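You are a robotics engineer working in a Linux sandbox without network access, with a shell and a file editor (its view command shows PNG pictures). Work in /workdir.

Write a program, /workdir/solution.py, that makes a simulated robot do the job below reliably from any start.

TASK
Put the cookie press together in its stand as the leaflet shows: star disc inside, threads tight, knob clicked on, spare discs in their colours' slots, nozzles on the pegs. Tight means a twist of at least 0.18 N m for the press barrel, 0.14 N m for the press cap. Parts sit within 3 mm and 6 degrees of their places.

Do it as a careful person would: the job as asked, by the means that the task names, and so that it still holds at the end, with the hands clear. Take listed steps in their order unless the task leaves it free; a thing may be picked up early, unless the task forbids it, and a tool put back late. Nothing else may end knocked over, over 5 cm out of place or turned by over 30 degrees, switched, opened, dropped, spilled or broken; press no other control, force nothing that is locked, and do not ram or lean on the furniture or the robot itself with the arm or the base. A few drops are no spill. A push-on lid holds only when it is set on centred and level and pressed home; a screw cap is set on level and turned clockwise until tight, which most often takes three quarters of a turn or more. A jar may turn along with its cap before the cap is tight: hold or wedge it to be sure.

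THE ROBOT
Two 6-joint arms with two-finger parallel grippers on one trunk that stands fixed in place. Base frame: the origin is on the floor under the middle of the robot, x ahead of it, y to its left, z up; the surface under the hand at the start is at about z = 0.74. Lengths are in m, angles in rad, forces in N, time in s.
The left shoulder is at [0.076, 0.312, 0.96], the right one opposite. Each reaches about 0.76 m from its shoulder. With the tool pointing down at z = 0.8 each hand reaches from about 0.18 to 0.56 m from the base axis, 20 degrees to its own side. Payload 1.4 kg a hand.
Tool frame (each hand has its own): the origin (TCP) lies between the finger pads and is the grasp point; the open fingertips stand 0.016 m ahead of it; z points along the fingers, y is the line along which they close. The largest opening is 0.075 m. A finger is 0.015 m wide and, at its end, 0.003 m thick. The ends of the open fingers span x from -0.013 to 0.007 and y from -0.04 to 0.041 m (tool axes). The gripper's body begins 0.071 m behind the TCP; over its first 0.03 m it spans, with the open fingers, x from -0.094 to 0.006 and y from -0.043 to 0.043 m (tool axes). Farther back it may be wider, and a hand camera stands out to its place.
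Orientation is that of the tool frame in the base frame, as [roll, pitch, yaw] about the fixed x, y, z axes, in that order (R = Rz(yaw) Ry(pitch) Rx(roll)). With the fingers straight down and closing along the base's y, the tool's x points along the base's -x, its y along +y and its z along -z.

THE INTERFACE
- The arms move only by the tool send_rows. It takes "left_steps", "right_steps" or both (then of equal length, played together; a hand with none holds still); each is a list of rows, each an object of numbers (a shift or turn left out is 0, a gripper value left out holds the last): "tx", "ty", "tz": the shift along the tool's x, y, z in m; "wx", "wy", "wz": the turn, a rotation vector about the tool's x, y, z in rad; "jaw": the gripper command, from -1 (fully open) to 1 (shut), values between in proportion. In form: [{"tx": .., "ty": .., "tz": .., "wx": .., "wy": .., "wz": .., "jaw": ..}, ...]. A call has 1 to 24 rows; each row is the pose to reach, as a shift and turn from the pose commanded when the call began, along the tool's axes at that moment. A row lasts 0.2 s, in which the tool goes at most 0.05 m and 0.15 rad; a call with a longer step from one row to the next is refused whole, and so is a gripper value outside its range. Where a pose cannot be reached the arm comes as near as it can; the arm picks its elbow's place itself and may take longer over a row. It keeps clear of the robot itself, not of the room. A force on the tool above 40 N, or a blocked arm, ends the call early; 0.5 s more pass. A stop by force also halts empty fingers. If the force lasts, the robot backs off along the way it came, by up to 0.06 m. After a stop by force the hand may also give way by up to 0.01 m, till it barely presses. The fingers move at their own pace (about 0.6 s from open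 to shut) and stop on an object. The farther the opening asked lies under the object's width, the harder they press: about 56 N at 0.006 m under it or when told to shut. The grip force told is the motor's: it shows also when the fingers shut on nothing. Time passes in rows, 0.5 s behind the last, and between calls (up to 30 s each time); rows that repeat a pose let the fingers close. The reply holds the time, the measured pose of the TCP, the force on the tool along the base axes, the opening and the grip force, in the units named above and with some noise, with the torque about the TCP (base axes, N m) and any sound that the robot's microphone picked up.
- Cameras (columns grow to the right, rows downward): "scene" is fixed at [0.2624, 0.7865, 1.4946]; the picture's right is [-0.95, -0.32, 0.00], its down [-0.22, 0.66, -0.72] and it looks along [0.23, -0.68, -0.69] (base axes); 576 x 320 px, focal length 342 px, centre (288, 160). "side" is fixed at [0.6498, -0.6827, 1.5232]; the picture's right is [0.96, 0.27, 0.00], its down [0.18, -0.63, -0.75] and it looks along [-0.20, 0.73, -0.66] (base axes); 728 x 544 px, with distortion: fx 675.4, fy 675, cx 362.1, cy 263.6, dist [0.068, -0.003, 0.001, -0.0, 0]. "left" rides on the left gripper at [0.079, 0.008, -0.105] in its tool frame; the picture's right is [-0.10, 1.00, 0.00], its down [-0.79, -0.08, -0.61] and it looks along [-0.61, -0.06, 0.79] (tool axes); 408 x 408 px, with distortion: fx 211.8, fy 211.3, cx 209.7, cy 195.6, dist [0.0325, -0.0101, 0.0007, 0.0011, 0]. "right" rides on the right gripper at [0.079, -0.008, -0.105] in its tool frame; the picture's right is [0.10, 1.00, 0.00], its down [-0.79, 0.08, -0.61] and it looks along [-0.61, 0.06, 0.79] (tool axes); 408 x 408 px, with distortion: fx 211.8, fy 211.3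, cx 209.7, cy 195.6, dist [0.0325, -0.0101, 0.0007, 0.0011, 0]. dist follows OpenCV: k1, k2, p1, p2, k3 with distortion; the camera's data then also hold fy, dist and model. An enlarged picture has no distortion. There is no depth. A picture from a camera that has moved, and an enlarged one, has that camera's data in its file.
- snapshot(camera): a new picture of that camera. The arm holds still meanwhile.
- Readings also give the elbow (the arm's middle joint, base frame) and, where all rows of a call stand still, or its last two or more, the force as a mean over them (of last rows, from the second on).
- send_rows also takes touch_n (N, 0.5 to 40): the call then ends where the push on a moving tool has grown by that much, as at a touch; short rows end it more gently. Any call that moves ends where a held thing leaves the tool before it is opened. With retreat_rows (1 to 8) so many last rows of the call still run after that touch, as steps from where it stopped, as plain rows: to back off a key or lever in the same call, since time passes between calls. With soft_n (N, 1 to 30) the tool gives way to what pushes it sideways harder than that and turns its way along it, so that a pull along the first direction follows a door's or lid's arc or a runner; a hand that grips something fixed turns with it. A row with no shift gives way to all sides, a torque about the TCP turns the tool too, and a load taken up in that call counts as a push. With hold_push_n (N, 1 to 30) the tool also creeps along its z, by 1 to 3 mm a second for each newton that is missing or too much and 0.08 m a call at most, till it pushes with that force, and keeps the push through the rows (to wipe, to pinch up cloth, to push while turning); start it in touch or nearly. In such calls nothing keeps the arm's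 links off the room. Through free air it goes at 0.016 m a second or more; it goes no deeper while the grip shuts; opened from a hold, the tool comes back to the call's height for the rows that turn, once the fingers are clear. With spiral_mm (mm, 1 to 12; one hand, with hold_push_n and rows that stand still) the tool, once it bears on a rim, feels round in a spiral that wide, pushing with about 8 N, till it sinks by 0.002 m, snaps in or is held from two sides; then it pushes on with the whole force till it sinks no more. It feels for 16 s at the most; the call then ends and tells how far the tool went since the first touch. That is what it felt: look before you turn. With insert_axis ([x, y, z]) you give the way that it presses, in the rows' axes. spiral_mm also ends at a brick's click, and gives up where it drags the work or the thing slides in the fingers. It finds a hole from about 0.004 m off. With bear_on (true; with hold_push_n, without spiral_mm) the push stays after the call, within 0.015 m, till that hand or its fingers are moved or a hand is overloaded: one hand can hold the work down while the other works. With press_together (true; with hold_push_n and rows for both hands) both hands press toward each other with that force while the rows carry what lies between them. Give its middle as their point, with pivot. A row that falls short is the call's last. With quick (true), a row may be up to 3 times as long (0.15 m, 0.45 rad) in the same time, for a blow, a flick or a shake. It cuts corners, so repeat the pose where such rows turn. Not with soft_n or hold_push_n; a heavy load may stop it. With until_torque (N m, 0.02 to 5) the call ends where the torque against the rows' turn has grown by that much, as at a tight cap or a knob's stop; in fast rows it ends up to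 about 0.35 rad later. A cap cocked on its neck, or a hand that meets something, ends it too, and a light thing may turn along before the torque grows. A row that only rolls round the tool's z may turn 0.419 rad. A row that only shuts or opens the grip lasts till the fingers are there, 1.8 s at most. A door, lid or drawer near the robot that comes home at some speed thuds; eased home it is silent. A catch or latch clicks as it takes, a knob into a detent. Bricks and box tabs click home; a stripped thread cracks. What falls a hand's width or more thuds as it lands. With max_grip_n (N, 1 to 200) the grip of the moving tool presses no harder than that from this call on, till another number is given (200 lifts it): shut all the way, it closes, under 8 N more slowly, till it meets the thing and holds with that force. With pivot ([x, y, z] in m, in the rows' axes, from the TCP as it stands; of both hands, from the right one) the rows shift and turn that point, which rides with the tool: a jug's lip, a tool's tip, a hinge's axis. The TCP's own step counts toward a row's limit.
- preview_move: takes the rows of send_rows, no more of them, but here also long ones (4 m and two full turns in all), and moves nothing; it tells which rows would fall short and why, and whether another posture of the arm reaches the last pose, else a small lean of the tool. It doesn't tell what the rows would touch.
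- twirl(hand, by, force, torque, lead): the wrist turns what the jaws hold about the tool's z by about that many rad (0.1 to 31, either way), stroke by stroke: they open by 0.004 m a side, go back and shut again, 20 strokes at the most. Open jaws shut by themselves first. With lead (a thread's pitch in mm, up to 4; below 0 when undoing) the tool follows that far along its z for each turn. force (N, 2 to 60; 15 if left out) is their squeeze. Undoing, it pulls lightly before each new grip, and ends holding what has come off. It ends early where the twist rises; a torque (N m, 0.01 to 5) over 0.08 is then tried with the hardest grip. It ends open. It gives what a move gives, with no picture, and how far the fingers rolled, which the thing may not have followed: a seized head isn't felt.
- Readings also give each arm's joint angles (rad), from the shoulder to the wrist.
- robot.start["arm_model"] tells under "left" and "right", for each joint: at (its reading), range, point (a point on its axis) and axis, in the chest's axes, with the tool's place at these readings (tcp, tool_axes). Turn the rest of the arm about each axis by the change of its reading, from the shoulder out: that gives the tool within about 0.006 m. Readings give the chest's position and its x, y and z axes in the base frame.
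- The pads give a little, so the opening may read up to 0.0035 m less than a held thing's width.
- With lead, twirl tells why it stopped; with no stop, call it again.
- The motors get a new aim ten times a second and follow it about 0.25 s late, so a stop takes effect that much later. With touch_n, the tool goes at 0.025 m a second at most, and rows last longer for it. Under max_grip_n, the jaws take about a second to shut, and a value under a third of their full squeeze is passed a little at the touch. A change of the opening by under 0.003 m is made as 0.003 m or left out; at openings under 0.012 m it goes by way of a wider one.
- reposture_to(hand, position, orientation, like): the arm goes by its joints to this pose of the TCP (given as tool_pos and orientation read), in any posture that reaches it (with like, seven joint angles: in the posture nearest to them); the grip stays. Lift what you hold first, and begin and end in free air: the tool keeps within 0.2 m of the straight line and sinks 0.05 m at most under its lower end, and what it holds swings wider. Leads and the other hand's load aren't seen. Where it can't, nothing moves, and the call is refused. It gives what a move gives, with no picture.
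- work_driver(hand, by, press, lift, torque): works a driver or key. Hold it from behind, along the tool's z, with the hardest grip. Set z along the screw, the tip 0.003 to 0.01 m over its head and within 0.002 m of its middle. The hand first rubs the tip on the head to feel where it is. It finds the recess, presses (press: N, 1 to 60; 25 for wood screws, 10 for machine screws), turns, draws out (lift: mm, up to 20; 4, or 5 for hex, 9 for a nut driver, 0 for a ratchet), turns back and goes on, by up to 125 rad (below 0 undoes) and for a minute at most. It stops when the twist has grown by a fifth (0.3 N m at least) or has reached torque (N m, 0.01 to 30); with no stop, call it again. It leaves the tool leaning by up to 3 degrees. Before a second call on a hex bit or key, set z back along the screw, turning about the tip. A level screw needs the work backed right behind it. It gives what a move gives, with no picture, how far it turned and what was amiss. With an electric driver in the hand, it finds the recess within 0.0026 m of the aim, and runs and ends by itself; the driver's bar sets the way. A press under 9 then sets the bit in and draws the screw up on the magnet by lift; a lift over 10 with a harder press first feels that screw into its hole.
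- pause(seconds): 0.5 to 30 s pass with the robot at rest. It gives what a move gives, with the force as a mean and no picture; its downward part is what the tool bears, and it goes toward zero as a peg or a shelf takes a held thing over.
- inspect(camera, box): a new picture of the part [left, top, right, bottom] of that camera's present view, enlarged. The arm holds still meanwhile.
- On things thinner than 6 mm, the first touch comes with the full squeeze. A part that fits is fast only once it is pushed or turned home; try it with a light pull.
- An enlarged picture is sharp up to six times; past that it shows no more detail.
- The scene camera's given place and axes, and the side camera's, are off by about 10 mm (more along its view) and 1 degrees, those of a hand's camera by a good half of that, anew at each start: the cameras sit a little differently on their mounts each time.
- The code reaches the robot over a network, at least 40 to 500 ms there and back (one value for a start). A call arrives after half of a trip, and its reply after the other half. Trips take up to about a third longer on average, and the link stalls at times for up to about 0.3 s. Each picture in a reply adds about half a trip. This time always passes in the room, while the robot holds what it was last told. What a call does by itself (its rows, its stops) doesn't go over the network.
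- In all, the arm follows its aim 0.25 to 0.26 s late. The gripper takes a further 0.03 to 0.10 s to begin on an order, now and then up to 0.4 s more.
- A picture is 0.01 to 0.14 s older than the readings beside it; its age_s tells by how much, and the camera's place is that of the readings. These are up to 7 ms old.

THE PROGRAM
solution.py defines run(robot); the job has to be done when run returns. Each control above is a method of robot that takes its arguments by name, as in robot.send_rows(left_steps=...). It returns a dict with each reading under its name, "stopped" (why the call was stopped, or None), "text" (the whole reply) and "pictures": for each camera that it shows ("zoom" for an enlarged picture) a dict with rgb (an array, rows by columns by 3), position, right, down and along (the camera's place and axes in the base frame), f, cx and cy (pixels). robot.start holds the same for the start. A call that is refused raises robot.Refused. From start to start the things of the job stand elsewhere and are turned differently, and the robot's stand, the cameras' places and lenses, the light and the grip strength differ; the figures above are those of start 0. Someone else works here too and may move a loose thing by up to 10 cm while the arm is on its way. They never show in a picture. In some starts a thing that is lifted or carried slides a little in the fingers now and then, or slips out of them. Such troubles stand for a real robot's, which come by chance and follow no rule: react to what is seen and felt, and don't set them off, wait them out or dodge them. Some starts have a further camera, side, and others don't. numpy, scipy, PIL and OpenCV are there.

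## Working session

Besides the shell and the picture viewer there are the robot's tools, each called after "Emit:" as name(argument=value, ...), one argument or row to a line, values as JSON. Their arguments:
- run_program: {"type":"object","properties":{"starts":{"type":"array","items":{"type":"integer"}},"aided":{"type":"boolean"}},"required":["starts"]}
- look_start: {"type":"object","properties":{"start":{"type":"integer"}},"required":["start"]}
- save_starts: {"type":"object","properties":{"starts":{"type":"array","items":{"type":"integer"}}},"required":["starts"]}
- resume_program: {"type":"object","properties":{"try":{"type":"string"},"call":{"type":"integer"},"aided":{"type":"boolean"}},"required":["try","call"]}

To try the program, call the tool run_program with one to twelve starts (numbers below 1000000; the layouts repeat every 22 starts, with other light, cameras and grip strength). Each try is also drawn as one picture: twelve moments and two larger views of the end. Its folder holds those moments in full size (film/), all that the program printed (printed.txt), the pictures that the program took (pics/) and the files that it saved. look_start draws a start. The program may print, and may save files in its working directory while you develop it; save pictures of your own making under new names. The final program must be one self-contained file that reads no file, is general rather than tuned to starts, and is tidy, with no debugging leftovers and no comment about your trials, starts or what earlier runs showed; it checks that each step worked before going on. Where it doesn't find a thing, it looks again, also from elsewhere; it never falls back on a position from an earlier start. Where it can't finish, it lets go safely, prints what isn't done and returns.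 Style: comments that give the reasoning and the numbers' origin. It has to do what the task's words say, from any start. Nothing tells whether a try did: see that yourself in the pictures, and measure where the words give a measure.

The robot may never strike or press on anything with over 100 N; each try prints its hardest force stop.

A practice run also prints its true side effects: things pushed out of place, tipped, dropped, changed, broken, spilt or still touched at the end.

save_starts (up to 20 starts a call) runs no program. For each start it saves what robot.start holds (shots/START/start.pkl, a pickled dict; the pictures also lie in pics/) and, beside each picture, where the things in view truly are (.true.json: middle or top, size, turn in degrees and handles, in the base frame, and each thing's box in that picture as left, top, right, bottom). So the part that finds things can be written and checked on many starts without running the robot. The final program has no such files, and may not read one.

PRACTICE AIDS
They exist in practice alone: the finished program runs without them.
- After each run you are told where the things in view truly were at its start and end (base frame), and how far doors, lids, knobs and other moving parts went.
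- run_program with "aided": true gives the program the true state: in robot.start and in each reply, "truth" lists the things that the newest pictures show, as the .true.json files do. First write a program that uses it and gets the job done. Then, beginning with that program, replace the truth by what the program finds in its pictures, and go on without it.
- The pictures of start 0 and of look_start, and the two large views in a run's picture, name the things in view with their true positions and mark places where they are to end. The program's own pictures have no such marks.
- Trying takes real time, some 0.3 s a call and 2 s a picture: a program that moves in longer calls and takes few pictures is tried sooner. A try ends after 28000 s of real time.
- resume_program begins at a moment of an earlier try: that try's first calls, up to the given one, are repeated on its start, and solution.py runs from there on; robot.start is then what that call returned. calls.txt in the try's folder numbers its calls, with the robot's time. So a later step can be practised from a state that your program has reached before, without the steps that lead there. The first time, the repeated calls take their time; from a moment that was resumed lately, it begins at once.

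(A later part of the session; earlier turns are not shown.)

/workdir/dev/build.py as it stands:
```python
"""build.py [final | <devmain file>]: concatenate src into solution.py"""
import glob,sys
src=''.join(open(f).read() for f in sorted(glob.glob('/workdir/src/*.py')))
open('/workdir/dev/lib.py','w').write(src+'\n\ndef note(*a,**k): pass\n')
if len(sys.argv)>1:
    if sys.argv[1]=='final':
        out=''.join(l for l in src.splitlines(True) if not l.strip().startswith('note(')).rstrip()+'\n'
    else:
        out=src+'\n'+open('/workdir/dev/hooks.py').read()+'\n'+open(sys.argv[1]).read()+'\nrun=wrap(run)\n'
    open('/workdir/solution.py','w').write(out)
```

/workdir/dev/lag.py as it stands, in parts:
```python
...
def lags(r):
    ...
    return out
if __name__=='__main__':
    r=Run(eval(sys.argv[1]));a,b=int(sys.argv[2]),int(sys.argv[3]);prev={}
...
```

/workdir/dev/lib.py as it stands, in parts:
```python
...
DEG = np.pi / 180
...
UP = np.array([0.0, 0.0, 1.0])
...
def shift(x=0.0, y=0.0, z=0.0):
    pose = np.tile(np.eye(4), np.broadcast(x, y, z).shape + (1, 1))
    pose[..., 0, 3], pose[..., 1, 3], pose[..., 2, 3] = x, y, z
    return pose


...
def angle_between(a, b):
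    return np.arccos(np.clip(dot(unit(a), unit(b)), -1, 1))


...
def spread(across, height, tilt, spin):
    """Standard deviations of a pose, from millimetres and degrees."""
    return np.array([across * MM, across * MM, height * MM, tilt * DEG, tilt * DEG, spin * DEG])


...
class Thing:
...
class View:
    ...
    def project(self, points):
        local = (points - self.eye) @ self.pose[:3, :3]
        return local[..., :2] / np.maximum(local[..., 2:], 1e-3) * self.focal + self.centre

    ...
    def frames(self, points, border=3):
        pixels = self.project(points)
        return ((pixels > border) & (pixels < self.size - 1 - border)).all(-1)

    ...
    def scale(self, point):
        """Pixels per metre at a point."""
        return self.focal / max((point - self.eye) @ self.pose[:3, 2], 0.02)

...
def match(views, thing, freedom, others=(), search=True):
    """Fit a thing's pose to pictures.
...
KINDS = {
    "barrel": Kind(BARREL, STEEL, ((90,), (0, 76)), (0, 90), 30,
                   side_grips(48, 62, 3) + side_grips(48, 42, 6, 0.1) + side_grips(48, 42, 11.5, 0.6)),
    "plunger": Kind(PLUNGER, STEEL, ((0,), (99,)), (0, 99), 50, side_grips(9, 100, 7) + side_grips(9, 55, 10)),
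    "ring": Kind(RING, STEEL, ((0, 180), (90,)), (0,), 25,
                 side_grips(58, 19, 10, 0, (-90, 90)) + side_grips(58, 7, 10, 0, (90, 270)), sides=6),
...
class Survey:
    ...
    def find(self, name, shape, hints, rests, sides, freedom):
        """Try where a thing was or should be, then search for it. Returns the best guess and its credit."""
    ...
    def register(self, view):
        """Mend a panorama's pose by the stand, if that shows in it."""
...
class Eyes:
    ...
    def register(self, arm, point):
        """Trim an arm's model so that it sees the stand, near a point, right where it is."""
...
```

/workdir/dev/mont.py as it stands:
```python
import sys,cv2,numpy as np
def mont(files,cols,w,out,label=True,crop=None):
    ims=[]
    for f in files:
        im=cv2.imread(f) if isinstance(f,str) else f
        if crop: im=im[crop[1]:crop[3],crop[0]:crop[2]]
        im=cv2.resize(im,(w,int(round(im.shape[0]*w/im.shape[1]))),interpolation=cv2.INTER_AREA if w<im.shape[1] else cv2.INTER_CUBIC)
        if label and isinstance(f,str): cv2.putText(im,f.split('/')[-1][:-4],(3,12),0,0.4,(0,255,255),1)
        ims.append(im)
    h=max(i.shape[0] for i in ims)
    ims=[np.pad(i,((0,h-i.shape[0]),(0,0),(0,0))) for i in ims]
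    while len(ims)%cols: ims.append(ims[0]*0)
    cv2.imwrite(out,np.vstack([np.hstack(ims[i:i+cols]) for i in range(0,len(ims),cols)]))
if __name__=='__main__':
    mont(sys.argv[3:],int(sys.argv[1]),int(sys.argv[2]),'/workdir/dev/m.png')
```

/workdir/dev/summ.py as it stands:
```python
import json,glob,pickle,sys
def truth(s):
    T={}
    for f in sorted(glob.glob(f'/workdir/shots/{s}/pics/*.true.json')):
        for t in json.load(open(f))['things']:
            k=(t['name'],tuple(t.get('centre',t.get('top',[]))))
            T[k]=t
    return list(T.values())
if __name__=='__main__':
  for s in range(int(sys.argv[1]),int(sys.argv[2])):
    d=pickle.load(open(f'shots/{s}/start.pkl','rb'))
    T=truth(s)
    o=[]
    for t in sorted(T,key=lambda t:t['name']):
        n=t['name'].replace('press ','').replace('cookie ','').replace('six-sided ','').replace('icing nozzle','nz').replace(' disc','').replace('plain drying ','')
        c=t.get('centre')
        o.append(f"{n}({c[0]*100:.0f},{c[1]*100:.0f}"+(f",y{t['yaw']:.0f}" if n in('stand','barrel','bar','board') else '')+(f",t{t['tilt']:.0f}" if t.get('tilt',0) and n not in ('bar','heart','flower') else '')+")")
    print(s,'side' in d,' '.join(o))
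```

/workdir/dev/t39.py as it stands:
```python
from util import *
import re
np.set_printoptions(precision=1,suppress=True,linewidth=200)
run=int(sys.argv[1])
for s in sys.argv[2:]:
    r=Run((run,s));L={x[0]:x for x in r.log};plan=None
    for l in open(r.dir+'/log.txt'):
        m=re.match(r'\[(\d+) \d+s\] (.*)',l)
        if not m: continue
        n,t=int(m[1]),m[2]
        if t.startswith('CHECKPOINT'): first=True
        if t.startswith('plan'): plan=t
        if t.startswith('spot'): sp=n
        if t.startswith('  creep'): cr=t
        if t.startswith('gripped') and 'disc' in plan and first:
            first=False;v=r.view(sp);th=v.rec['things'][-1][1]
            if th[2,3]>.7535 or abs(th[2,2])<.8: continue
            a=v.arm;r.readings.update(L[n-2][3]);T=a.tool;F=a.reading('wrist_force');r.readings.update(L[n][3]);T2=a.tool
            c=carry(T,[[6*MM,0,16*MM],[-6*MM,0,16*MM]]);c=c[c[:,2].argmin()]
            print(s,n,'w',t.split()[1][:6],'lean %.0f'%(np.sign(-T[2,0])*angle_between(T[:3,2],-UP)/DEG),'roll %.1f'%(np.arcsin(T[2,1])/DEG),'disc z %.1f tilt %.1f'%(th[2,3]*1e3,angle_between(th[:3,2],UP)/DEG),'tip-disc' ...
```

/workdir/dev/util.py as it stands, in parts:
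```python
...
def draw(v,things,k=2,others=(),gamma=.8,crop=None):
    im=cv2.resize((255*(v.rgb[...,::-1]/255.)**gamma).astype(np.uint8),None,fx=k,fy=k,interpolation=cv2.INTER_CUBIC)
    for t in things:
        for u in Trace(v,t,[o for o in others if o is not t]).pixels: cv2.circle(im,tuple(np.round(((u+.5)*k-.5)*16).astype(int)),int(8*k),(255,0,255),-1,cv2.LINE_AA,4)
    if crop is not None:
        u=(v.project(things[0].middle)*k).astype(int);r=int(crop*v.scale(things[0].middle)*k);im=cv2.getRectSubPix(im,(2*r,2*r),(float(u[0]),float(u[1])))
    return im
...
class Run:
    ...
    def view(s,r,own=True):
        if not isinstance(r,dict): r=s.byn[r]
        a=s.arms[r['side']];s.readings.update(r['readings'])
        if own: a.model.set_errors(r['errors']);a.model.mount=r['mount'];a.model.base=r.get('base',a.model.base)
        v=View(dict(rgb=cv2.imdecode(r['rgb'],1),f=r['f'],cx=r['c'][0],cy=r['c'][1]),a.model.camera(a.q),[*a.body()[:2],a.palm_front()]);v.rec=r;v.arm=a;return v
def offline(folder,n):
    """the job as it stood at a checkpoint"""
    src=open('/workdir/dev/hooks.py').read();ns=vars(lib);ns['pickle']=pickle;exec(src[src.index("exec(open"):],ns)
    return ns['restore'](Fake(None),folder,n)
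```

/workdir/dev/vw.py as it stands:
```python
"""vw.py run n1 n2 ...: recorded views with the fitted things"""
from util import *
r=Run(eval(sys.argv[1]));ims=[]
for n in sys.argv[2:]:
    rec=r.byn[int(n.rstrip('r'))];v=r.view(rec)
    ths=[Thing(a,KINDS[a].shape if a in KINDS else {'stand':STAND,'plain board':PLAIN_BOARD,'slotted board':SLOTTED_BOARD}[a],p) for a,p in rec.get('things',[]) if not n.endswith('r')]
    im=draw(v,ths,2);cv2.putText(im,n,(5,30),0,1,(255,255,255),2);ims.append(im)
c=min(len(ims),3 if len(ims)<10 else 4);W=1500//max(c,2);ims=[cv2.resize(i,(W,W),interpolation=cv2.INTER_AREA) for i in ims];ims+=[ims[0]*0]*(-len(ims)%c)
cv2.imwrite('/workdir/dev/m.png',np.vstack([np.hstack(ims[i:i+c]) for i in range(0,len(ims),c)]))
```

```bash
cd /workdir/dev && python3 lag.py "(38,70)" 1745 1753 | cut -c1-200;  python3 lag.py "(38,70)" 866 874 | cut -c1-200; python3 vw.py "(38,70)" 1689r 1693r 1746r
```

```text
1745 l 1 daim [-0.11 -0.53  1.32 -0.82 -0.02 -0.11] dq [-0.01 -0.01  0.12 -0.45  0.   -0.13] lag [-0.45  1.02 -0.56  0.27  0.26 -0.32] F [-0.4 -2.5  0.7]
1746 l 1 daim [-0.06  0.2   0.27 -0.49 -0.01 -0.06] dq [-0.09  0.03  0.1  -0.31 -0.01  0.01] lag [-0.42  1.19 -0.39  0.09  0.26 -0.38] F [-0.3 -1.2  0.9]
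1748 l 1 daim [-0.32  0.41  0.37 -0.88 -0.07 -0.32] dq [-0.43  0.08  0.98 -1.24  0.01 -0.4 ] lag [-0.3   1.51 -1.    0.45  0.17 -0.31] F [-0.5  0.2  0.5]
1749 l 1 daim [-0.24  1.28 -2.5   1.14 -0.06 -0.24] dq [-0.21  1.36 -1.57  0.61 -0.01 -0.29] lag [-0.33  1.43 -1.93  0.98  0.12 -0.26] F [-4.5  5.   0.9]
1750 l 2 daim [-0.11 -0.54  1.94 -1.43 -0.03 -0.12] dq [-0.07 -0.06  0.81 -0.82  0.    0.  ] lag [-0.37  0.95 -0.8   0.36  0.09 -0.37] F [ 0.7 -1.6  1. ]
1751 l 1 daim [-0.15  1.26 -1.56  0.26 -0.04 -0.15] dq [-0.03  0.36 -0.63  0.25  0.01 -0.23] lag [-0.49  1.85 -1.74  0.37  0.04 -0.29] F [-2.2  2.2  1.3]
1752 l 1 daim [-0.22  0.62 -0.31 -0.37 -0.05 -0.22] dq [-0.38  0.34 -0.61 -0.06 -0.24 -0.39] lag [-0.32  2.12 -1.44  0.06  0.23 -0.12] F [-1.2  2.   0.9]
1753 l 1 daim [-0.17  0.77 -0.87  0.04 -0.04 -0.17] dq [-0.03  0.6  -1.08  0.65  0.01 -0.18] lag [-0.46  2.3  -1.22 -0.55  0.18 -0.11] F [-3.8  4.2  2.4]
866 r 1 daim [-0.01  0.92 -1.    0.09 -0.01 -0.01] dq [ 0.01  0.66 -1.13  0.38 -0.    0.  ] lag [-0.16  0.99 -0.34 -0.08 -0.2  -0.33] F [-8.9 -4.2  2.6]
867 r 1 daim [-0.03  0.86 -0.83 -0.03 -0.01 -0.02] dq [-0.02  0.78 -1.47  0.49  0.   -0.  ] lag [-0.17  1.07  0.3  -0.6  -0.22 -0.35] F [-6.1 -2.8  2.3]
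868 r 1 daim [-0.02 -0.38  1.41 -1.03 -0.01 -0.02] dq [ 0.01 -0.15  0.52 -0.98  0.05  0.  ] lag [-0.2   0.84  1.2  -0.65 -0.28 -0.37] F [3.4 2.5 4.2]
869 r 1 daim [-0.02 -0.88  0.7   0.19 -0.01 -0.02] dq [-0.02 -0.57  1.26 -1.12  0.01 -0.06] lag [-0.2   0.53  0.63  0.66 -0.3  -0.33] F [3.4 2.3 2.8]
870 r 1 daim [-0.   -0.52  1.51 -0.99 -0.   -0.  ] dq [-0.01 -0.54  1.25 -1.17  0.   -0.  ] lag [-0.19  0.55  0.9   0.84 -0.3  -0.33] F [4.2 2.7 2.7]
871 r 1 daim [ 0.18 -0.64  1.82 -1.18  0.09  0.16] dq [ 0.19 -0.77  1.79 -1.7  -0.    0.06] lag [-0.19  0.67  0.93  1.36 -0.21 -0.22] F [4.4 3.  2.7]
872 r 1 daim [-0.26 -0.24  0.73 -0.48 -0.13 -0.23] dq [-0.18 -0.25  0.64 -0.58  0.   -0.06] lag [-0.27  0.68  1.01  1.45 -0.34 -0.39] F [4.4 2.5 4. ]
873 r 1 daim [ 0.17  0.09  0.3  -0.39  0.08  0.15] dq [ 0.    0.04  0.05 -0.1  -0.    0.  ] lag [-0.1   0.73  1.26  1.16 -0.25 -0.25] F [0.4 1.7 3.7]
874 r 1 daim [ 0.04  0.18  0.33 -0.51  0.02  0.04] dq [ 0.03  0.01 -0.   -0.01 -0.01  0.  ] lag [-0.09  0.9   1.6   0.66 -0.23 -0.21] F [2.6 2.3 5.1]Traceback (most recent call last):
  File "/workdir/dev/vw.py", line 5, in <module>
    rec=r.byn[int(n.rstrip('r'))];v=r.view(rec)
        ~~~~~^^^^^^^^^^^^^^^^^^^^
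KeyError: 1746
```

View /workdir/dev/m.png

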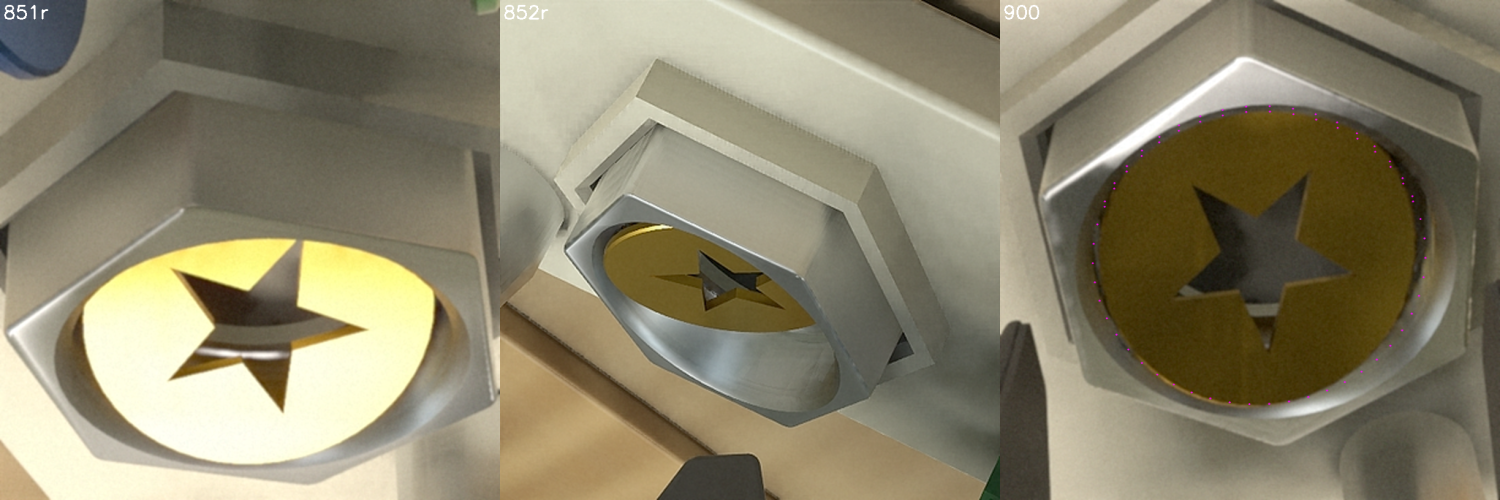

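```bash
cd /workdir/dev && python3 vw.py "(38,70)" 1689r 1693r 1747r && cat > t40.py <<'E'
from lag import *
import re
np.set_printoptions(precision=2,suppress=True,linewidth=220)
# lag at the end of long free moves, per start and arm
for d in sorted(glob.glob('/workdir/runs/03[58]_*')):
    r=Run((int(d.split('/')[-1][:3]),d.split('start')[-1]));L=lags(r)
    for s in('left','right'):
        A=np.array([(e['aim']-e['q'])/DEG for e in L if e['side']==s and e['rows']>6 and not e['o']['stopped']])
        A=A[np.abs(A).max(1)<4]
        print(d[-11:],s[0],len(A),np.percentile(A,5,axis=0),np.percentile(A,95,axis=0))
E
python3 t40.py
```

```text
035_start67 l 76 [-0.29 -1.04 -0.93 -0.62 -0.43 -0.39] [0.44 0.98 0.58 0.72 0.6  0.55]
035_start67 r 53 [-0.34 -1.04 -0.78 -0.74 -0.58 -0.53] [0.33 0.97 0.68 0.51 0.51 0.59]
035_start69 l 77 [-0.33 -0.95 -0.7  -0.56 -0.62 -0.62] [0.27 0.9  0.49 0.49 0.47 0.47]
035_start69 r 55 [-0.25 -1.08 -0.81 -0.74 -0.55 -0.45] [0.24 0.85 0.64 0.61 0.52 0.46]
035_start72 l 60 [-0.4  -1.   -0.87 -0.7  -0.63 -0.55] [0.32 0.94 0.67 0.55 0.49 0.53]
035_start72 r 54 [-0.33 -0.73 -0.68 -0.64 -0.56 -0.5 ] [0.39 0.83 0.52 0.44 0.52 0.58]
035_start73 l 81 [-0.3  -0.88 -0.75 -0.54 -0.63 -0.51] [0.28 0.85 0.52 0.57 0.52 0.55]
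035_start73 r 65 [-0.33 -1.09 -0.73 -0.53 -0.6  -0.45] [0.3  0.78 0.56 0.47 0.44 0.57]
035_start74 l 45 [-0.49 -1.23 -0.96 -0.47 -0.56 -0.49] [0.42 0.87 0.67 0.66 0.57 0.56]
035_start74 r 48 [-0.28 -0.89 -0.77 -0.8  -0.48 -0.61] [0.4  0.73 0.88 0.69 0.57 0.52]
035_start79 l 84 [-0.37 -0.92 -0.97 -0.53 -0.7  -0.51] [0.39 0.99 0.55 0.68 0.68 0.56]
035_start79 r 68 [-0.29 -0.98 -1.15 -0.58 -0.69 -0.47] [0.46 1.1  0.76 0.72 0.52 0.77]
035_start80 l 80 [-0.32 -0.96 -0.67 -0.47 -0.62 -0.51] [0.32 0.8  0.46 0.5  0.51 0.56]
035_start80 r 57 [-0.39 -0.8  -0.68 -0.73 -0.49 -0.56] [0.36 0.88 0.54 0.5  0.55 0.67]
035_start87 l 72 [-0.37 -0.86 -0.73 -0.65 -0.71 -0.5 ] [0.32 0.82 0.63 0.58 0.4  0.53]
035_start87 r 93 [-0.27 -1.03 -0.78 -0.75 -0.58 -0.5 ] [0.33 0.83 0.74 0.49 0.5  0.52]
038_start66 l 108 [-0.27 -0.79 -0.76 -0.54 -0.57 -0.44] [0.37 0.96 0.54 0.46 0.53 0.58]
038_start66 r 179 [-0.4  -0.78 -0.75 -0.56 -0.59 -0.64] [0.39 1.12 0.55 0.45 0.49 0.58]
038_start68 l 107 [-0.29 -0.79 -0.58 -0.41 -0.52 -0.54] [0.32 0.91 0.51 0.34 0.51 0.59]
038_start68 r 87 [-0.31 -0.84 -0.75 -0.54 -0.61 -0.51] [0.34 0.91 0.55 0.47 0.51 0.53]
038_start70 l 127 [-0.42 -0.87 -0.89 -0.62 -0.78 -0.62] [0.46 1.22 0.73 0.59 0.67 0.58]
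038_start70 r 101 [-0.61 -1.04 -1.05 -0.57 -0.58 -0.68] [0.41 0.94 0.65 0.74 0.51 0.59]
038_start75 l 88 [-0.38 -0.91 -0.7  -0.6  -0.73 -0.51] [0.64 0.79 0.73 0.43 0.59 0.65]
038_start75 r 104 [-0.37 -0.88 -0.76 -0.55 -0.57 -0.56] [0.33 0.93 0.74 0.48 0.5  0.53]
038_start76 l 91 [-0.38 -0.67 -0.78 -0.45 -0.7  -0.61] [0.34 0.96 0.55 0.48 0.52 0.58]
038_start76 r 133 [-0.42 -0.73 -0.9  -0.58 -0.41 -0.62] [0.42 0.94 0.91 1.34 0.5  0.53]
038_start80 l 171 [-0.31 -0.87 -0.7  -0.53 -0.61 -0.5 ] [0.3  0.97 0.49 0.53 0.5  0.53]
038_start80 r 148 [-0.34 -0.63 -0.83 -0.55 -0.47 -0.62] [0.33 0.91 0.56 0.58 0.46 0.56]
```

View /workdir/dev/m.png

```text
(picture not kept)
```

```bash
cd /workdir; for f in $(grep -l "left the tool" runs/*/log.txt); do python3 - $f <<'E'
import sys,re
cur=plan='';g=0
for l in open(sys.argv[1]):
    m=re.match(r'\[(\d+) (\d+)s\] *(.*)',l)
    if not m: continue
    if m[3].startswith('plan'): plan=m[3][5:50]
    if m[3].startswith('gripped'): g=(int(m[1]),int(m[2]))
    if '<<' in m[3] and 'left the tool' in m[3]: print(sys.argv[1][5:-8],m[1],m[2]+'s','grip',g,plan)
E
done
```

```text
023_start2 364 434s grip 0 
033_start49 743 936s grip (735, 920) third nozzle 1.4565 L25/45 (0.58,-0.03,t0)
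033_start51 410 442s grip (407, 436) third nozzle 1.4362 R25/45 (0.57,0.03,t0)
034_start45 268 392s grip (120, 230) red disc 1.1507 (0.62,-0.03,t90)
035_start73 496 638s grip (495, 636) ring 0.0629 L58/15 (0.51,0.10,t0)
035_start79 1246 1526s grip (1243, 1520) cap 0.1577 (0.56,0.11,t0)
038_start70 630 629s grip (621, 617) blue disc 0.1459 (0.51,0.04,t90)
038_start75 680 699s grip (677, 692) green disc 1.5921 L2/180 (0.55,0.09,t90)
038_start80 469 680s grip (468, 678) blue disc 3.1662 R47/22 L2/180 (0.40,0.15,t90
```

```bash
cd /workdir && W=420 python3 dev/ev.py 38 | grep -v nozzle | cut -c1-440 | head -50
```

```text
== 038_start66 2051 calls real 3613 in calls 1949 cpu 1016 MB 794
   red disc: p0.3 R2/180 DROP @166 c0.87(516,-203,759;8.8) p2.6 R47/-30 L2/180
   blue disc: p2.0 R47/-67 L2/180 DROP @345 c0.32(577,-322,738;9.9) !is not to be[345] @412 c0.38(527,-365,765;1.5) !is not to be[412] @469 c0.48(515,-347,767;0.6) pinf  !is hemmed in[469] @536 c0.43(517,-350,767;-0.7) !is not to be[536] @603 c0.38(520,-349,766;-0.4) !is not to be[603]
   green disc: p0.3 R2/180 DROP @749 c0.90(685,-259,739;10.0) pinf  rake  [ 26. -15. 0.] !no way to get[764] @832 c0.80(700,-263,741;10.0) p4.8 R47/45 L2/180 !fingers missed[862] @931 c0.95(690,-261,739;10.0) pinf  rake  [ 26. -15. 0.] !no way to get[953] @1021 c0.83(715,-266,737;10.0) pinf  rake  [-2.6 -9.7 0. ] !no way to get[1032] @1101 c0.91(716,-267,739;10.0) pinf  rake  [-5. -8.7 0. ] !no way to get[1120]
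   ring: p0.0 L58/15 DROP @1753 c0.83(466,255,754;9.8) p0.0 L58/15
   star disc: p1.2 R47/30 DROP @1905 c0.91(473,-196,758;10.0) p1.2 R47/30
== 038_start68 1476 calls real 5093 in calls 1713 cpu 2602 MB 783
   red disc: p0.2 R2/180 DROP @165 c0.97(475,-261,760;9.0) p2.3 R47/-30
   blue disc: p0.2 R2/180 DROP @317 c0.81(544,-108,740;9.9) pinf  !is hemmed in[317] @354 c0.84(544,-108,741;9.8) pinf  !is hemmed in[354] @391 c0.84(544,-108,741;9.7) pinf  !is hemmed in[391] @438 c0.84(544,-107,741;9.7) pinf  !is hemmed in[438] @475 c0.85(543,-107,743;9.6) p6.9 R47/15 L47/-52 !right arm is stretched[478]
   green disc: p0.2 R2/180 DROP @574 c0.87(534,12,761;0.1) p0.2 R2/180
   ring: p0.0 L58/15 DROP @1132 c0.40(402,113,753;9.9) !is not to be[1132] @1199 c0.38(400,111,750;-10.0) !is not to be[1199] @1266 c0.38(400,111,751;-10.0) !is not to be[1266] @1333 c0.38(400,111,750;-9.9) !is not to be[1333] @1400 c0.40(401,111,750;-9.9) !is not to be[1400]
== 038_start70 1929 calls real 2409 in calls 1598 cpu 388 MB 647
   red disc: p0.7 R47/-60 DROP @165 c0.98(485,-161,750;10.0) p3.7 L47/45 !fingers missed[196] @235 c0.96(507,-150,750;10.0) p3.9 R47/-38 !does not sit right[348] @387 c0.85(541,60,780;-0.3) p0.5 L47/75
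   blue disc: p0.6 R47/-67 DROP @530 c0.95(520,-135,750;10.0) p3.7 L47/45 !fingers missed[555] @594 c0.86(498,-131,751;10.0) p3.4 R47/-38 !SLIP[630] @670 c0.74(512,44,781;0.1) p0.9 L47/-60
   green disc: p0.3 R47/-67 DROP @856 c0.94(584,-27,740;10.0) p5.2 R47/30 L2/180 !fingers met something at[874] @913 c0.93(583,-27,740;10.0) p4.8 L47/45 !fingers missed[940] @979 c0.94(585,13,740;10.0) p6.7 L47/30 R47/-67 !fingers missed[1010] @1049 c0.94(573,13,739;10.0) pinf  rake  [ -7.8 -29. 0. ] !no way to get[1060] @1098 c0.93(572,12,739;10.0) pinf  rake  [ -7.8 -29. 0. ] !no way to get[1115]
   ring: p0.0 L58/15 DROP @1618 c0.79(457,111,767;10.0)
   star disc: p1.2 R47/30 DROP @1687 c1.06(446,-23,740;10.0) p3.0 L47/15 !fingers met something at[1700] @1739 c1.07(447,-23,740;10.0) p3.3 L47/22 !fingers met something at[1753] @1792 c1.06(447,-23,740;10.0) p3.5 L47/30 !fingers met something at[1804] @1843 c1.06(447,-23,740;10.0) p3.4 R47/30
== 038_start75 1695 calls real 2516 in calls 1514 cpu 505 MB 611
   red disc: p0.2 R2/180 DROP @163 c0.90(602,-99,742;9.8) p4.3 R47/45 L2/180
   blue disc: p1.8 R47/-75 L2/180 DROP @330 c0.89(660,23,738;10.0) pinf  rake  [-69.3 -40. 0. ] !no way to get[347] @385 c0.89(598,-8,738;10.0) pinf  rake  [-67.6 -18.1 0. ] !no way to get[401] @439 c0.91(534,-28,738;10.0) pinf  rake  [-9.7 -2.6 0. ] !no way to get[450] @488 c0.91(534,-28,738;10.0) pinf  rake  [-9.7 -2.6 0. ] !no way to get[499] @537 c0.91(534,-29,738;10.0) pinf  rake  [-9.7 -2.6 0. ] !no way to get[552]
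   green disc: p0.2 R2/180 DROP @650 c1.09(534,-226,749;10.0) p5.5 R47/30 L2/180 !SLIP[680] @719 c0.77(490,-120,740;9.9) pinf  !is hemmed in[719] @756 c0.77(490,-121,743;9.5) pinf  rake  [2.6 9.7 0. ] !no way to get[773] @812 c0.83(491,-120,745;9.7) p4.5 R47/45 L47/-60
   ring: p0.0 L58/15 DROP @1478 c0.81(411,136,759;-9.5) p1.5 R58/-150 L58/15
   star disc: p1.1 R47/-15 DROP @1606 c1.00(470,-252,750;10.0) p3.7 R47/22
== 038_start76 1774 calls real 3122 in calls 1828 cpu 730 MB 638
   red disc: p0.2 R2/180 DROP @165 c0.68(523,-308,758;9.7) p2.8 R47/38 L2/180
   blue disc: p1.5 R47/-45 DROP @347 c0.73(618,-340,759;9.8) p2.7 R47/15 L2/180 !fingers missed[373] @412 c0.88(657,-349,749;10.0) p4.7 R47/45 !fingers missed[442] @481 c0.83(635,-362,750;10.0) p4.0 R47/45 !fingers met something at[493] @532 c0.77(635,-362,749;10.0) p5.3 R47/45 !fingers missed[562] @601 c0.74(635,-346,749;10.0) p5.5 R47/45 !fingers missed[632]
   green disc: p0.2 R2/180 DROP @729 c0.98(566,-142,739;10.0) pinf  rake  [-77.3 20.7 0. ] !no way to get[740] @778 c0.99(504,-120,738;10.0) pinf  rake  [-80. 0. 0.] !no way to get[793] @831 c1.02(434,-119,739;10.0) pinf  rake  [-69.3 -40. 0. ] !no way to get[843] @881 c1.00(378,-147,739;10.0) pinf  rake  [-19.3 -5.2 0. ] !no way to get[893] @931 c1.05(373,-148,739;10.0) pinf  rake  [-19.3 5.2 0. ] !no way to get[942]
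   ring: p0.2 L58/15 DROP @1419 c0.79(491,53,757;9.5) p0.2 L58/22
   star disc: p0.4 R47/0 DROP @1539 c1.01(485,-118,738;10.0) pinf  rake  [-77.3 -20.7 0. ] !no way to get[1551] @1589 c1.04(422,-134,739;10.0) pinf  rake  [-49.5 -49.5 0. ] !no way to get[1600] @1638 c1.01(391,-168,740;10.0) p3.8 R47/30 !fingers missed[1658] @1697 c1.02(380,-187,740;10.0) p3.7 R47/-7
== 038_start80 2416 calls real 7636 in calls 2883 cpu 4033 MB 980
   red disc: p0.1 R2/180 DROP @181 c0.66(435,88,740;10.0) pinf  !is hemmed in[181] @218 c0.68(436,88,740;9.9) pinf  !is hemmed in[218] @255 c0.71(436,89,740;9.8) pinf  !is hemmed in[255] @292 c0.71(436,88,740;9.7) pinf  !is hemmed in[292] @339 c0.72(436,88,741;9.6) pinf  !is hemmed in[339]
   blue disc: p0.2 R2/180 DROP @444 c0.60(552,-169,759;9.6) p3.2 R47/22 L2/180 !SLIP[469] @519 c0.83(556,-154,763;10.0) p2.1 R47/38 L47/-75
   green disc: p0.2 R2/180 DROP @693 c0.85(477,-63,762;8.2) p0.3 L47/82
   ring: p0.1 L58/15 DROP @2044 c0.61(485,189,774;9.9) p0.1 L58/15
   star disc: p1.2 L47/30 DROP @2259 c0.96(438,-172,760;10.0) p1.2 L47/38
```

```bash
cd /workdir/dev && python3 t39.py 38 66 68 70 75 76 80 | sort -k6 -n | cut -c1-150; cat t26.py | head -30; cat world.py | head -30
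```

```text
70 256 w 0.0456 lean -38 roll -0.5 disc z 750.0 tilt 0.2 tip-disc [ 1.9 -0.8  2.1] Fz 2.9 dz -0.3
70 621 w 0.0456 lean -38 roll -0.3 disc z 749.9 tilt 1.4 tip-disc [ 3.5 -1.3  2.1] Fz 4.0 dz -0.6
76 1714 w 0.0457 lean -9 roll 0.7 disc z 739.1 tilt 1.0 tip-disc [0.9 0.7 3.5] Fz 5.8 dz -0.5
75 1628 w 0.0456 lean 20 roll -0.6 disc z 749.7 tilt 0.9 tip-disc [ 0.2 -0.8  1.1] Fz 10.0 dz -0.1
75 839 w 0.0458 lean 27 roll -1.3 disc z 747.0 tilt 18.7 tip-disc [-0.7  0.3 -5.3] Fz 3.9 dz -0.2
76 1657 w 0.0 lean 29 roll -0.3 disc z 740.1 tilt 0.6 tip-disc [-0.3 -0.7  3.4] Fz 12.9 dz -1.8
70 1866 w 0.0456 lean 30 roll 0.1 disc z 740.0 tilt 0.6 tip-disc [0.4 1.2 1. ] Fz 9.0 dz 0.2
70 1009 w 0.0 lean 32 roll -1.3 disc z 739.9 tilt 0.3 tip-disc [ 3.9 -2.5  1.5] Fz 2.9 dz 0.4
75 677 w 0.0447 lean 34 roll 0.1 disc z 749.6 tilt 0.6 tip-disc [2.8 0.8 0.9] Fz 10.8 dz -0.1
75 187 w 0.0456 lean 35 roll -4.0 disc z 744.4 tilt 13.0 tip-disc [ 1.5  0.5 -1.4] Fz 6.3 dz -0.4
66 861 w 0.0 lean 44 roll 0.4 disc z 741.9 tilt 0.2 tip-disc [3.4 0.5 1.3] Fz 5.1 dz 0.1
70 195 w 0.0 lean 46 roll 5.8 disc z 752.7 tilt 1.9 tip-disc [ 2.2 -5.2  2.7] Fz 1.6 dz -1.8
70 939 w 0.0 lean 46 roll 1.4 disc z 741.0 tilt 0.2 tip-disc [ 1.1 -0.7  0.7] Fz 5.5 dz -1.0
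76 441 w 0.0 lean 47 roll 0.0 disc z 751.7 tilt 0.4 tip-disc [4.3 1.4 2.3] Fz 2.2 dz 0.3
76 561 w 0.0 lean 47 roll 0.7 disc z 752.4 tilt 1.0 tip-disc [ 3.2 -1.9  1.5] Fz 2.8 dz 1.7
70 554 w 0.0 lean 48 roll -1.1 disc z 750.9 tilt 0.3 tip-disc [ 2.6 -3.7  0.6] Fz 2.1 dz -0.2
76 631 w 0.0 lean 48 roll -0.6 disc z 750.8 tilt 0.8 tip-disc [ 4.6 -0.2  3.3] Fz 3.5 dz 0.4
from pt import *
np.set_printoptions(precision=0,suppress=True,linewidth=220)
L=[];lib.note=lambda *a,**k:L.append(' '.join('%.0f'%x for x in sorted(a[-1])[::-1][:4]))
ims=[]
for key in eval(sys.argv[1]):
    r=Run(key);V,b=regpans(r);M=to_mine(r);T=r.extra['T'];del b.things['unexplored'];S=Survey(b);S.views=V
    def rep(n,t0):
        if n not in b.things: print(key,n,'MISSING',L);L.clear();return
        th=b.things[n];d=min((np.linalg.norm(carry(M,t['centre'])-th.middle),t['name'],t.get('tilt')) for t in T)
        print(key[1],n,'%.0fs'%(time.time()-t0),'%.1f'%(d[0]*1000),d[1].split()[-1],d[2],round(angle_between(th.axis,UP)/DEG),' / '.join(L));L.clear()
    t0=time.time();S.find_furniture();rep(BOARDS[0],t0);rep(BOARDS[1],t0)
    for n,k in KINDS.items():
        t0=time.time();S.find_part(n,[b.things['stand'].pose@SEATS[n].pose]);rep(n,t0)
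    S.find_towel();c=b.things['towel'].corners-carry(M,[t for t in T if 'towel' in t['name']][0]['centre']);print('towel',c.min(0)*1000,c.max(0)*1000,len(c))
    pickle.dump({n:t.pose for n,t in b.things.items()},open(f'/tmp/found{key[1]}.pkl','wb'))
"""truth -> things (development only); exec'd with the library in scope"""
import sys;sys.path.insert(0,'/workdir/dev')
from summ import truth as saved_truth
import json as _json,glob as _glob,os as _os
NAMES={'six-sided press ring':'ring','star disc':'star disc','heart disc':'red disc','flower disc':'blue disc','bar disc':'green disc','press plunger':'plunger','press barrel':'barrel','press cap':'cap','press knob':'knob'}
def true_things(T):
    out={};nz=list(NOZZLES)
    for t in T:
        n=t['name']
        if 'stand' in n: out['stand']=Thing('stand',STAND,shift(*t['centre'][:2],TABLE)@rz(t['yaw']*DEG))
        elif 'board' in n: n=n.replace('drying ','');out[n]=Thing(n,SLOTTED_BOARD if 'slot' in n else PLAIN_BOARD,shift(*t['centre'][:2],TABLE)@rz(t['yaw']*DEG))
        elif 'towel' in n: out['towel']=Thing('towel',Shape([prism(np.array([(-156,-89),(-131,-28),(-3,55),(110,60),(119,-80)]),0,55)]),shift(*t['centre'][:2],TABLE))
        elif 'nozzle' in n or n in NAMES:
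            n=nz.pop(0) if 'nozzle' in n else NAMES[n];s=KINDS[n].shape
            out[n]=Thing(n,s,shift(*t['centre'])@rz(t['yaw']*DEG)@rx(t['tilt']*DEG)@shift(*-s.middle))
    return out
def show(n):
    if isinstance(n,Hold):
        g=n.grip;return f"{n.arm.side[0].upper()}{g.width*1000:.0f}/{180-np.degrees(np.arctan2(g.tool[0,2],g.tool[2,2]))%360:.0f}"
    return f"({n.middle[0]:.2f},{n.middle[1]:.2f},t{np.degrees(np.arccos(n.axis[2].clip(-1,1))):.0f})"
def layout(robot):
    st=[t for t in robot.start['truth'] if 'stand' in t['name']][0]
    for s in range(22):
        T=saved_truth(s);u=[t for t in T if 'stand' in t['name']][0]
        if np.allclose(u['centre'],st['centre'],atol=.002): return T
```

```bash
cd /workdir/dev && cat > t41.py <<'E'
"""re-run the survey for one part at a checkpoint: t41.py folder call name ..."""
from util import *
np.set_printoptions(precision=1,suppress=True,linewidth=200)
AL={'red disc':'heart','blue disc':'flower','green disc':'bar disc'}
def setup(folder,n):
    r=Run((int(folder[:3]),folder.split('start')[1]));job=offline(folder,n);S=job.survey
    P=[v for v in r.views if v['n']<n and cv2.imdecode(v['rgb'],1).shape[1]>1000 and v['n']>n-110]
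    import re
    k=max(int(m[1]) for m in map(lambda l:re.match(r'\[(\d+) \d+s\] found stand',l),open(r.dir+'/log.txt')) if m and int(m[1])<n)
    P=[v for v in P if v['n']<=k][-4:]+[v for v in P if v['n']>k]
    S.views=[S.register(r.view(v)) for v in P];return r,job,P
def true(r,n,name):
    w=AL.get(name,'nozzle' if 'nozzle' in name else name)
    for e in r.log[:n][::-1]:
        T=[(np.round(np.array(t['centre'])*1000).tolist(),t['tilt']) for t in e[3].get('truth') or [] if w in t['name']]
        if T: return T
if __name__=='__main__':
    ims=[];A=sys.argv[1:]
    for folder,n,name in zip(A[::3],map(int,A[1::3]),A[2::3]):
        r,job,P=setup(folder,n);S=job.survey;S.views=S.views[:int(os.environ.get('V',4))];k=KINDS[name];job.bench.things.pop(name,None);job.bench.things.pop('towel',None);t0=time.time()
        c,t=S.find(name,k.shape,[],k.rests,k.sides,spread(3,2,5,6));T=true(r,n,name)
        print(folder,n,name,'%.2f'%c,t and t.middle*1000,t and '%.0f'%(angle_between(t.axis,UP)/DEG),'true',T,'%.0fs'%(time.time()-t0))
        if os.environ.get('P'):
            at=Thing('x',k.shape,shift(*np.array(T[0][0])/1000-k.shape.middle))
            for v in sorted([v for v in S.views if v.frames(at.middle)],key=lambda v:-v.scale(at.middle))[:2]:
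                im=draw(v,[t] if t else []);u=v.project(at.middle)*2;rr=int(.07*v.scale(at.middle)*2);ims.append(cv2.resize(cv2.getRectSubPix(im,(2*rr,2*rr),tuple(map(float,u))),(330,330)))
    if ims:
        ims+=[ims[0]*0]*(-len(ims)%4);cv2.imwrite('m.png',np.vstack([np.hstack(ims[i:i+4]) for i in range(0,len(ims),4)]))
E
P=1 python3 t41.py 038_start66 345 "blue disc" 038_start68 317 "blue disc" 038_start68 1132 ring 038_start80 181 "red disc"
cat > t42.py <<'E'
from t41 import *
r,job,P=setup('038_start68',317)
for x in np.arange(.8,.14,-.05): print('%.2f'%x,''.join(str(sum(v.frames(np.array([x,y,.75])) for v in job.survey.views[:4])) for y in np.arange(.8,-.81,-.05)))
E
python3 t42.py
```

```text
038_start66 345 blue disc 0.36 [ 576.1 -322.4  738.6] 8 true [([297.0, -1311.0, 741.0], 0)] 5s
038_start68 317 blue disc 0.82 [ 544.2 -107.5  739.9] 7 true [([559.0, -103.0, 749.0], 19)] 1s
038_start68 1132 ring 0.38 [399.2 111.4 751. ] 174 true [([416.0, 116.0, 762.0], 25)] 22s
038_start80 181 red disc 0.98 [435.7  85.3 750. ] 28 true [([427.0, 92.0, 751.0], 26)] 3s
0.80 111111111111122222333332222221110
0.75 111111111333333344444443333322221
0.70 111111222333344444444433333222221
0.65 011222222244444444444433322222221
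0.60 122222223334444444444433222222210
0.55 112222233334444444444332222222200
0.50 012222222333444444444322222222100
0.45 001222222223444444442222222221000
0.40 000122222222344444432222222221000
0.35 000012222222224444322222222200000
0.30 000000112222223332222222211000000
0.25 000000011111101001111121110000000
0.20 000000000000000000010000000000000
0.15 000000000000000000000000000000000
```

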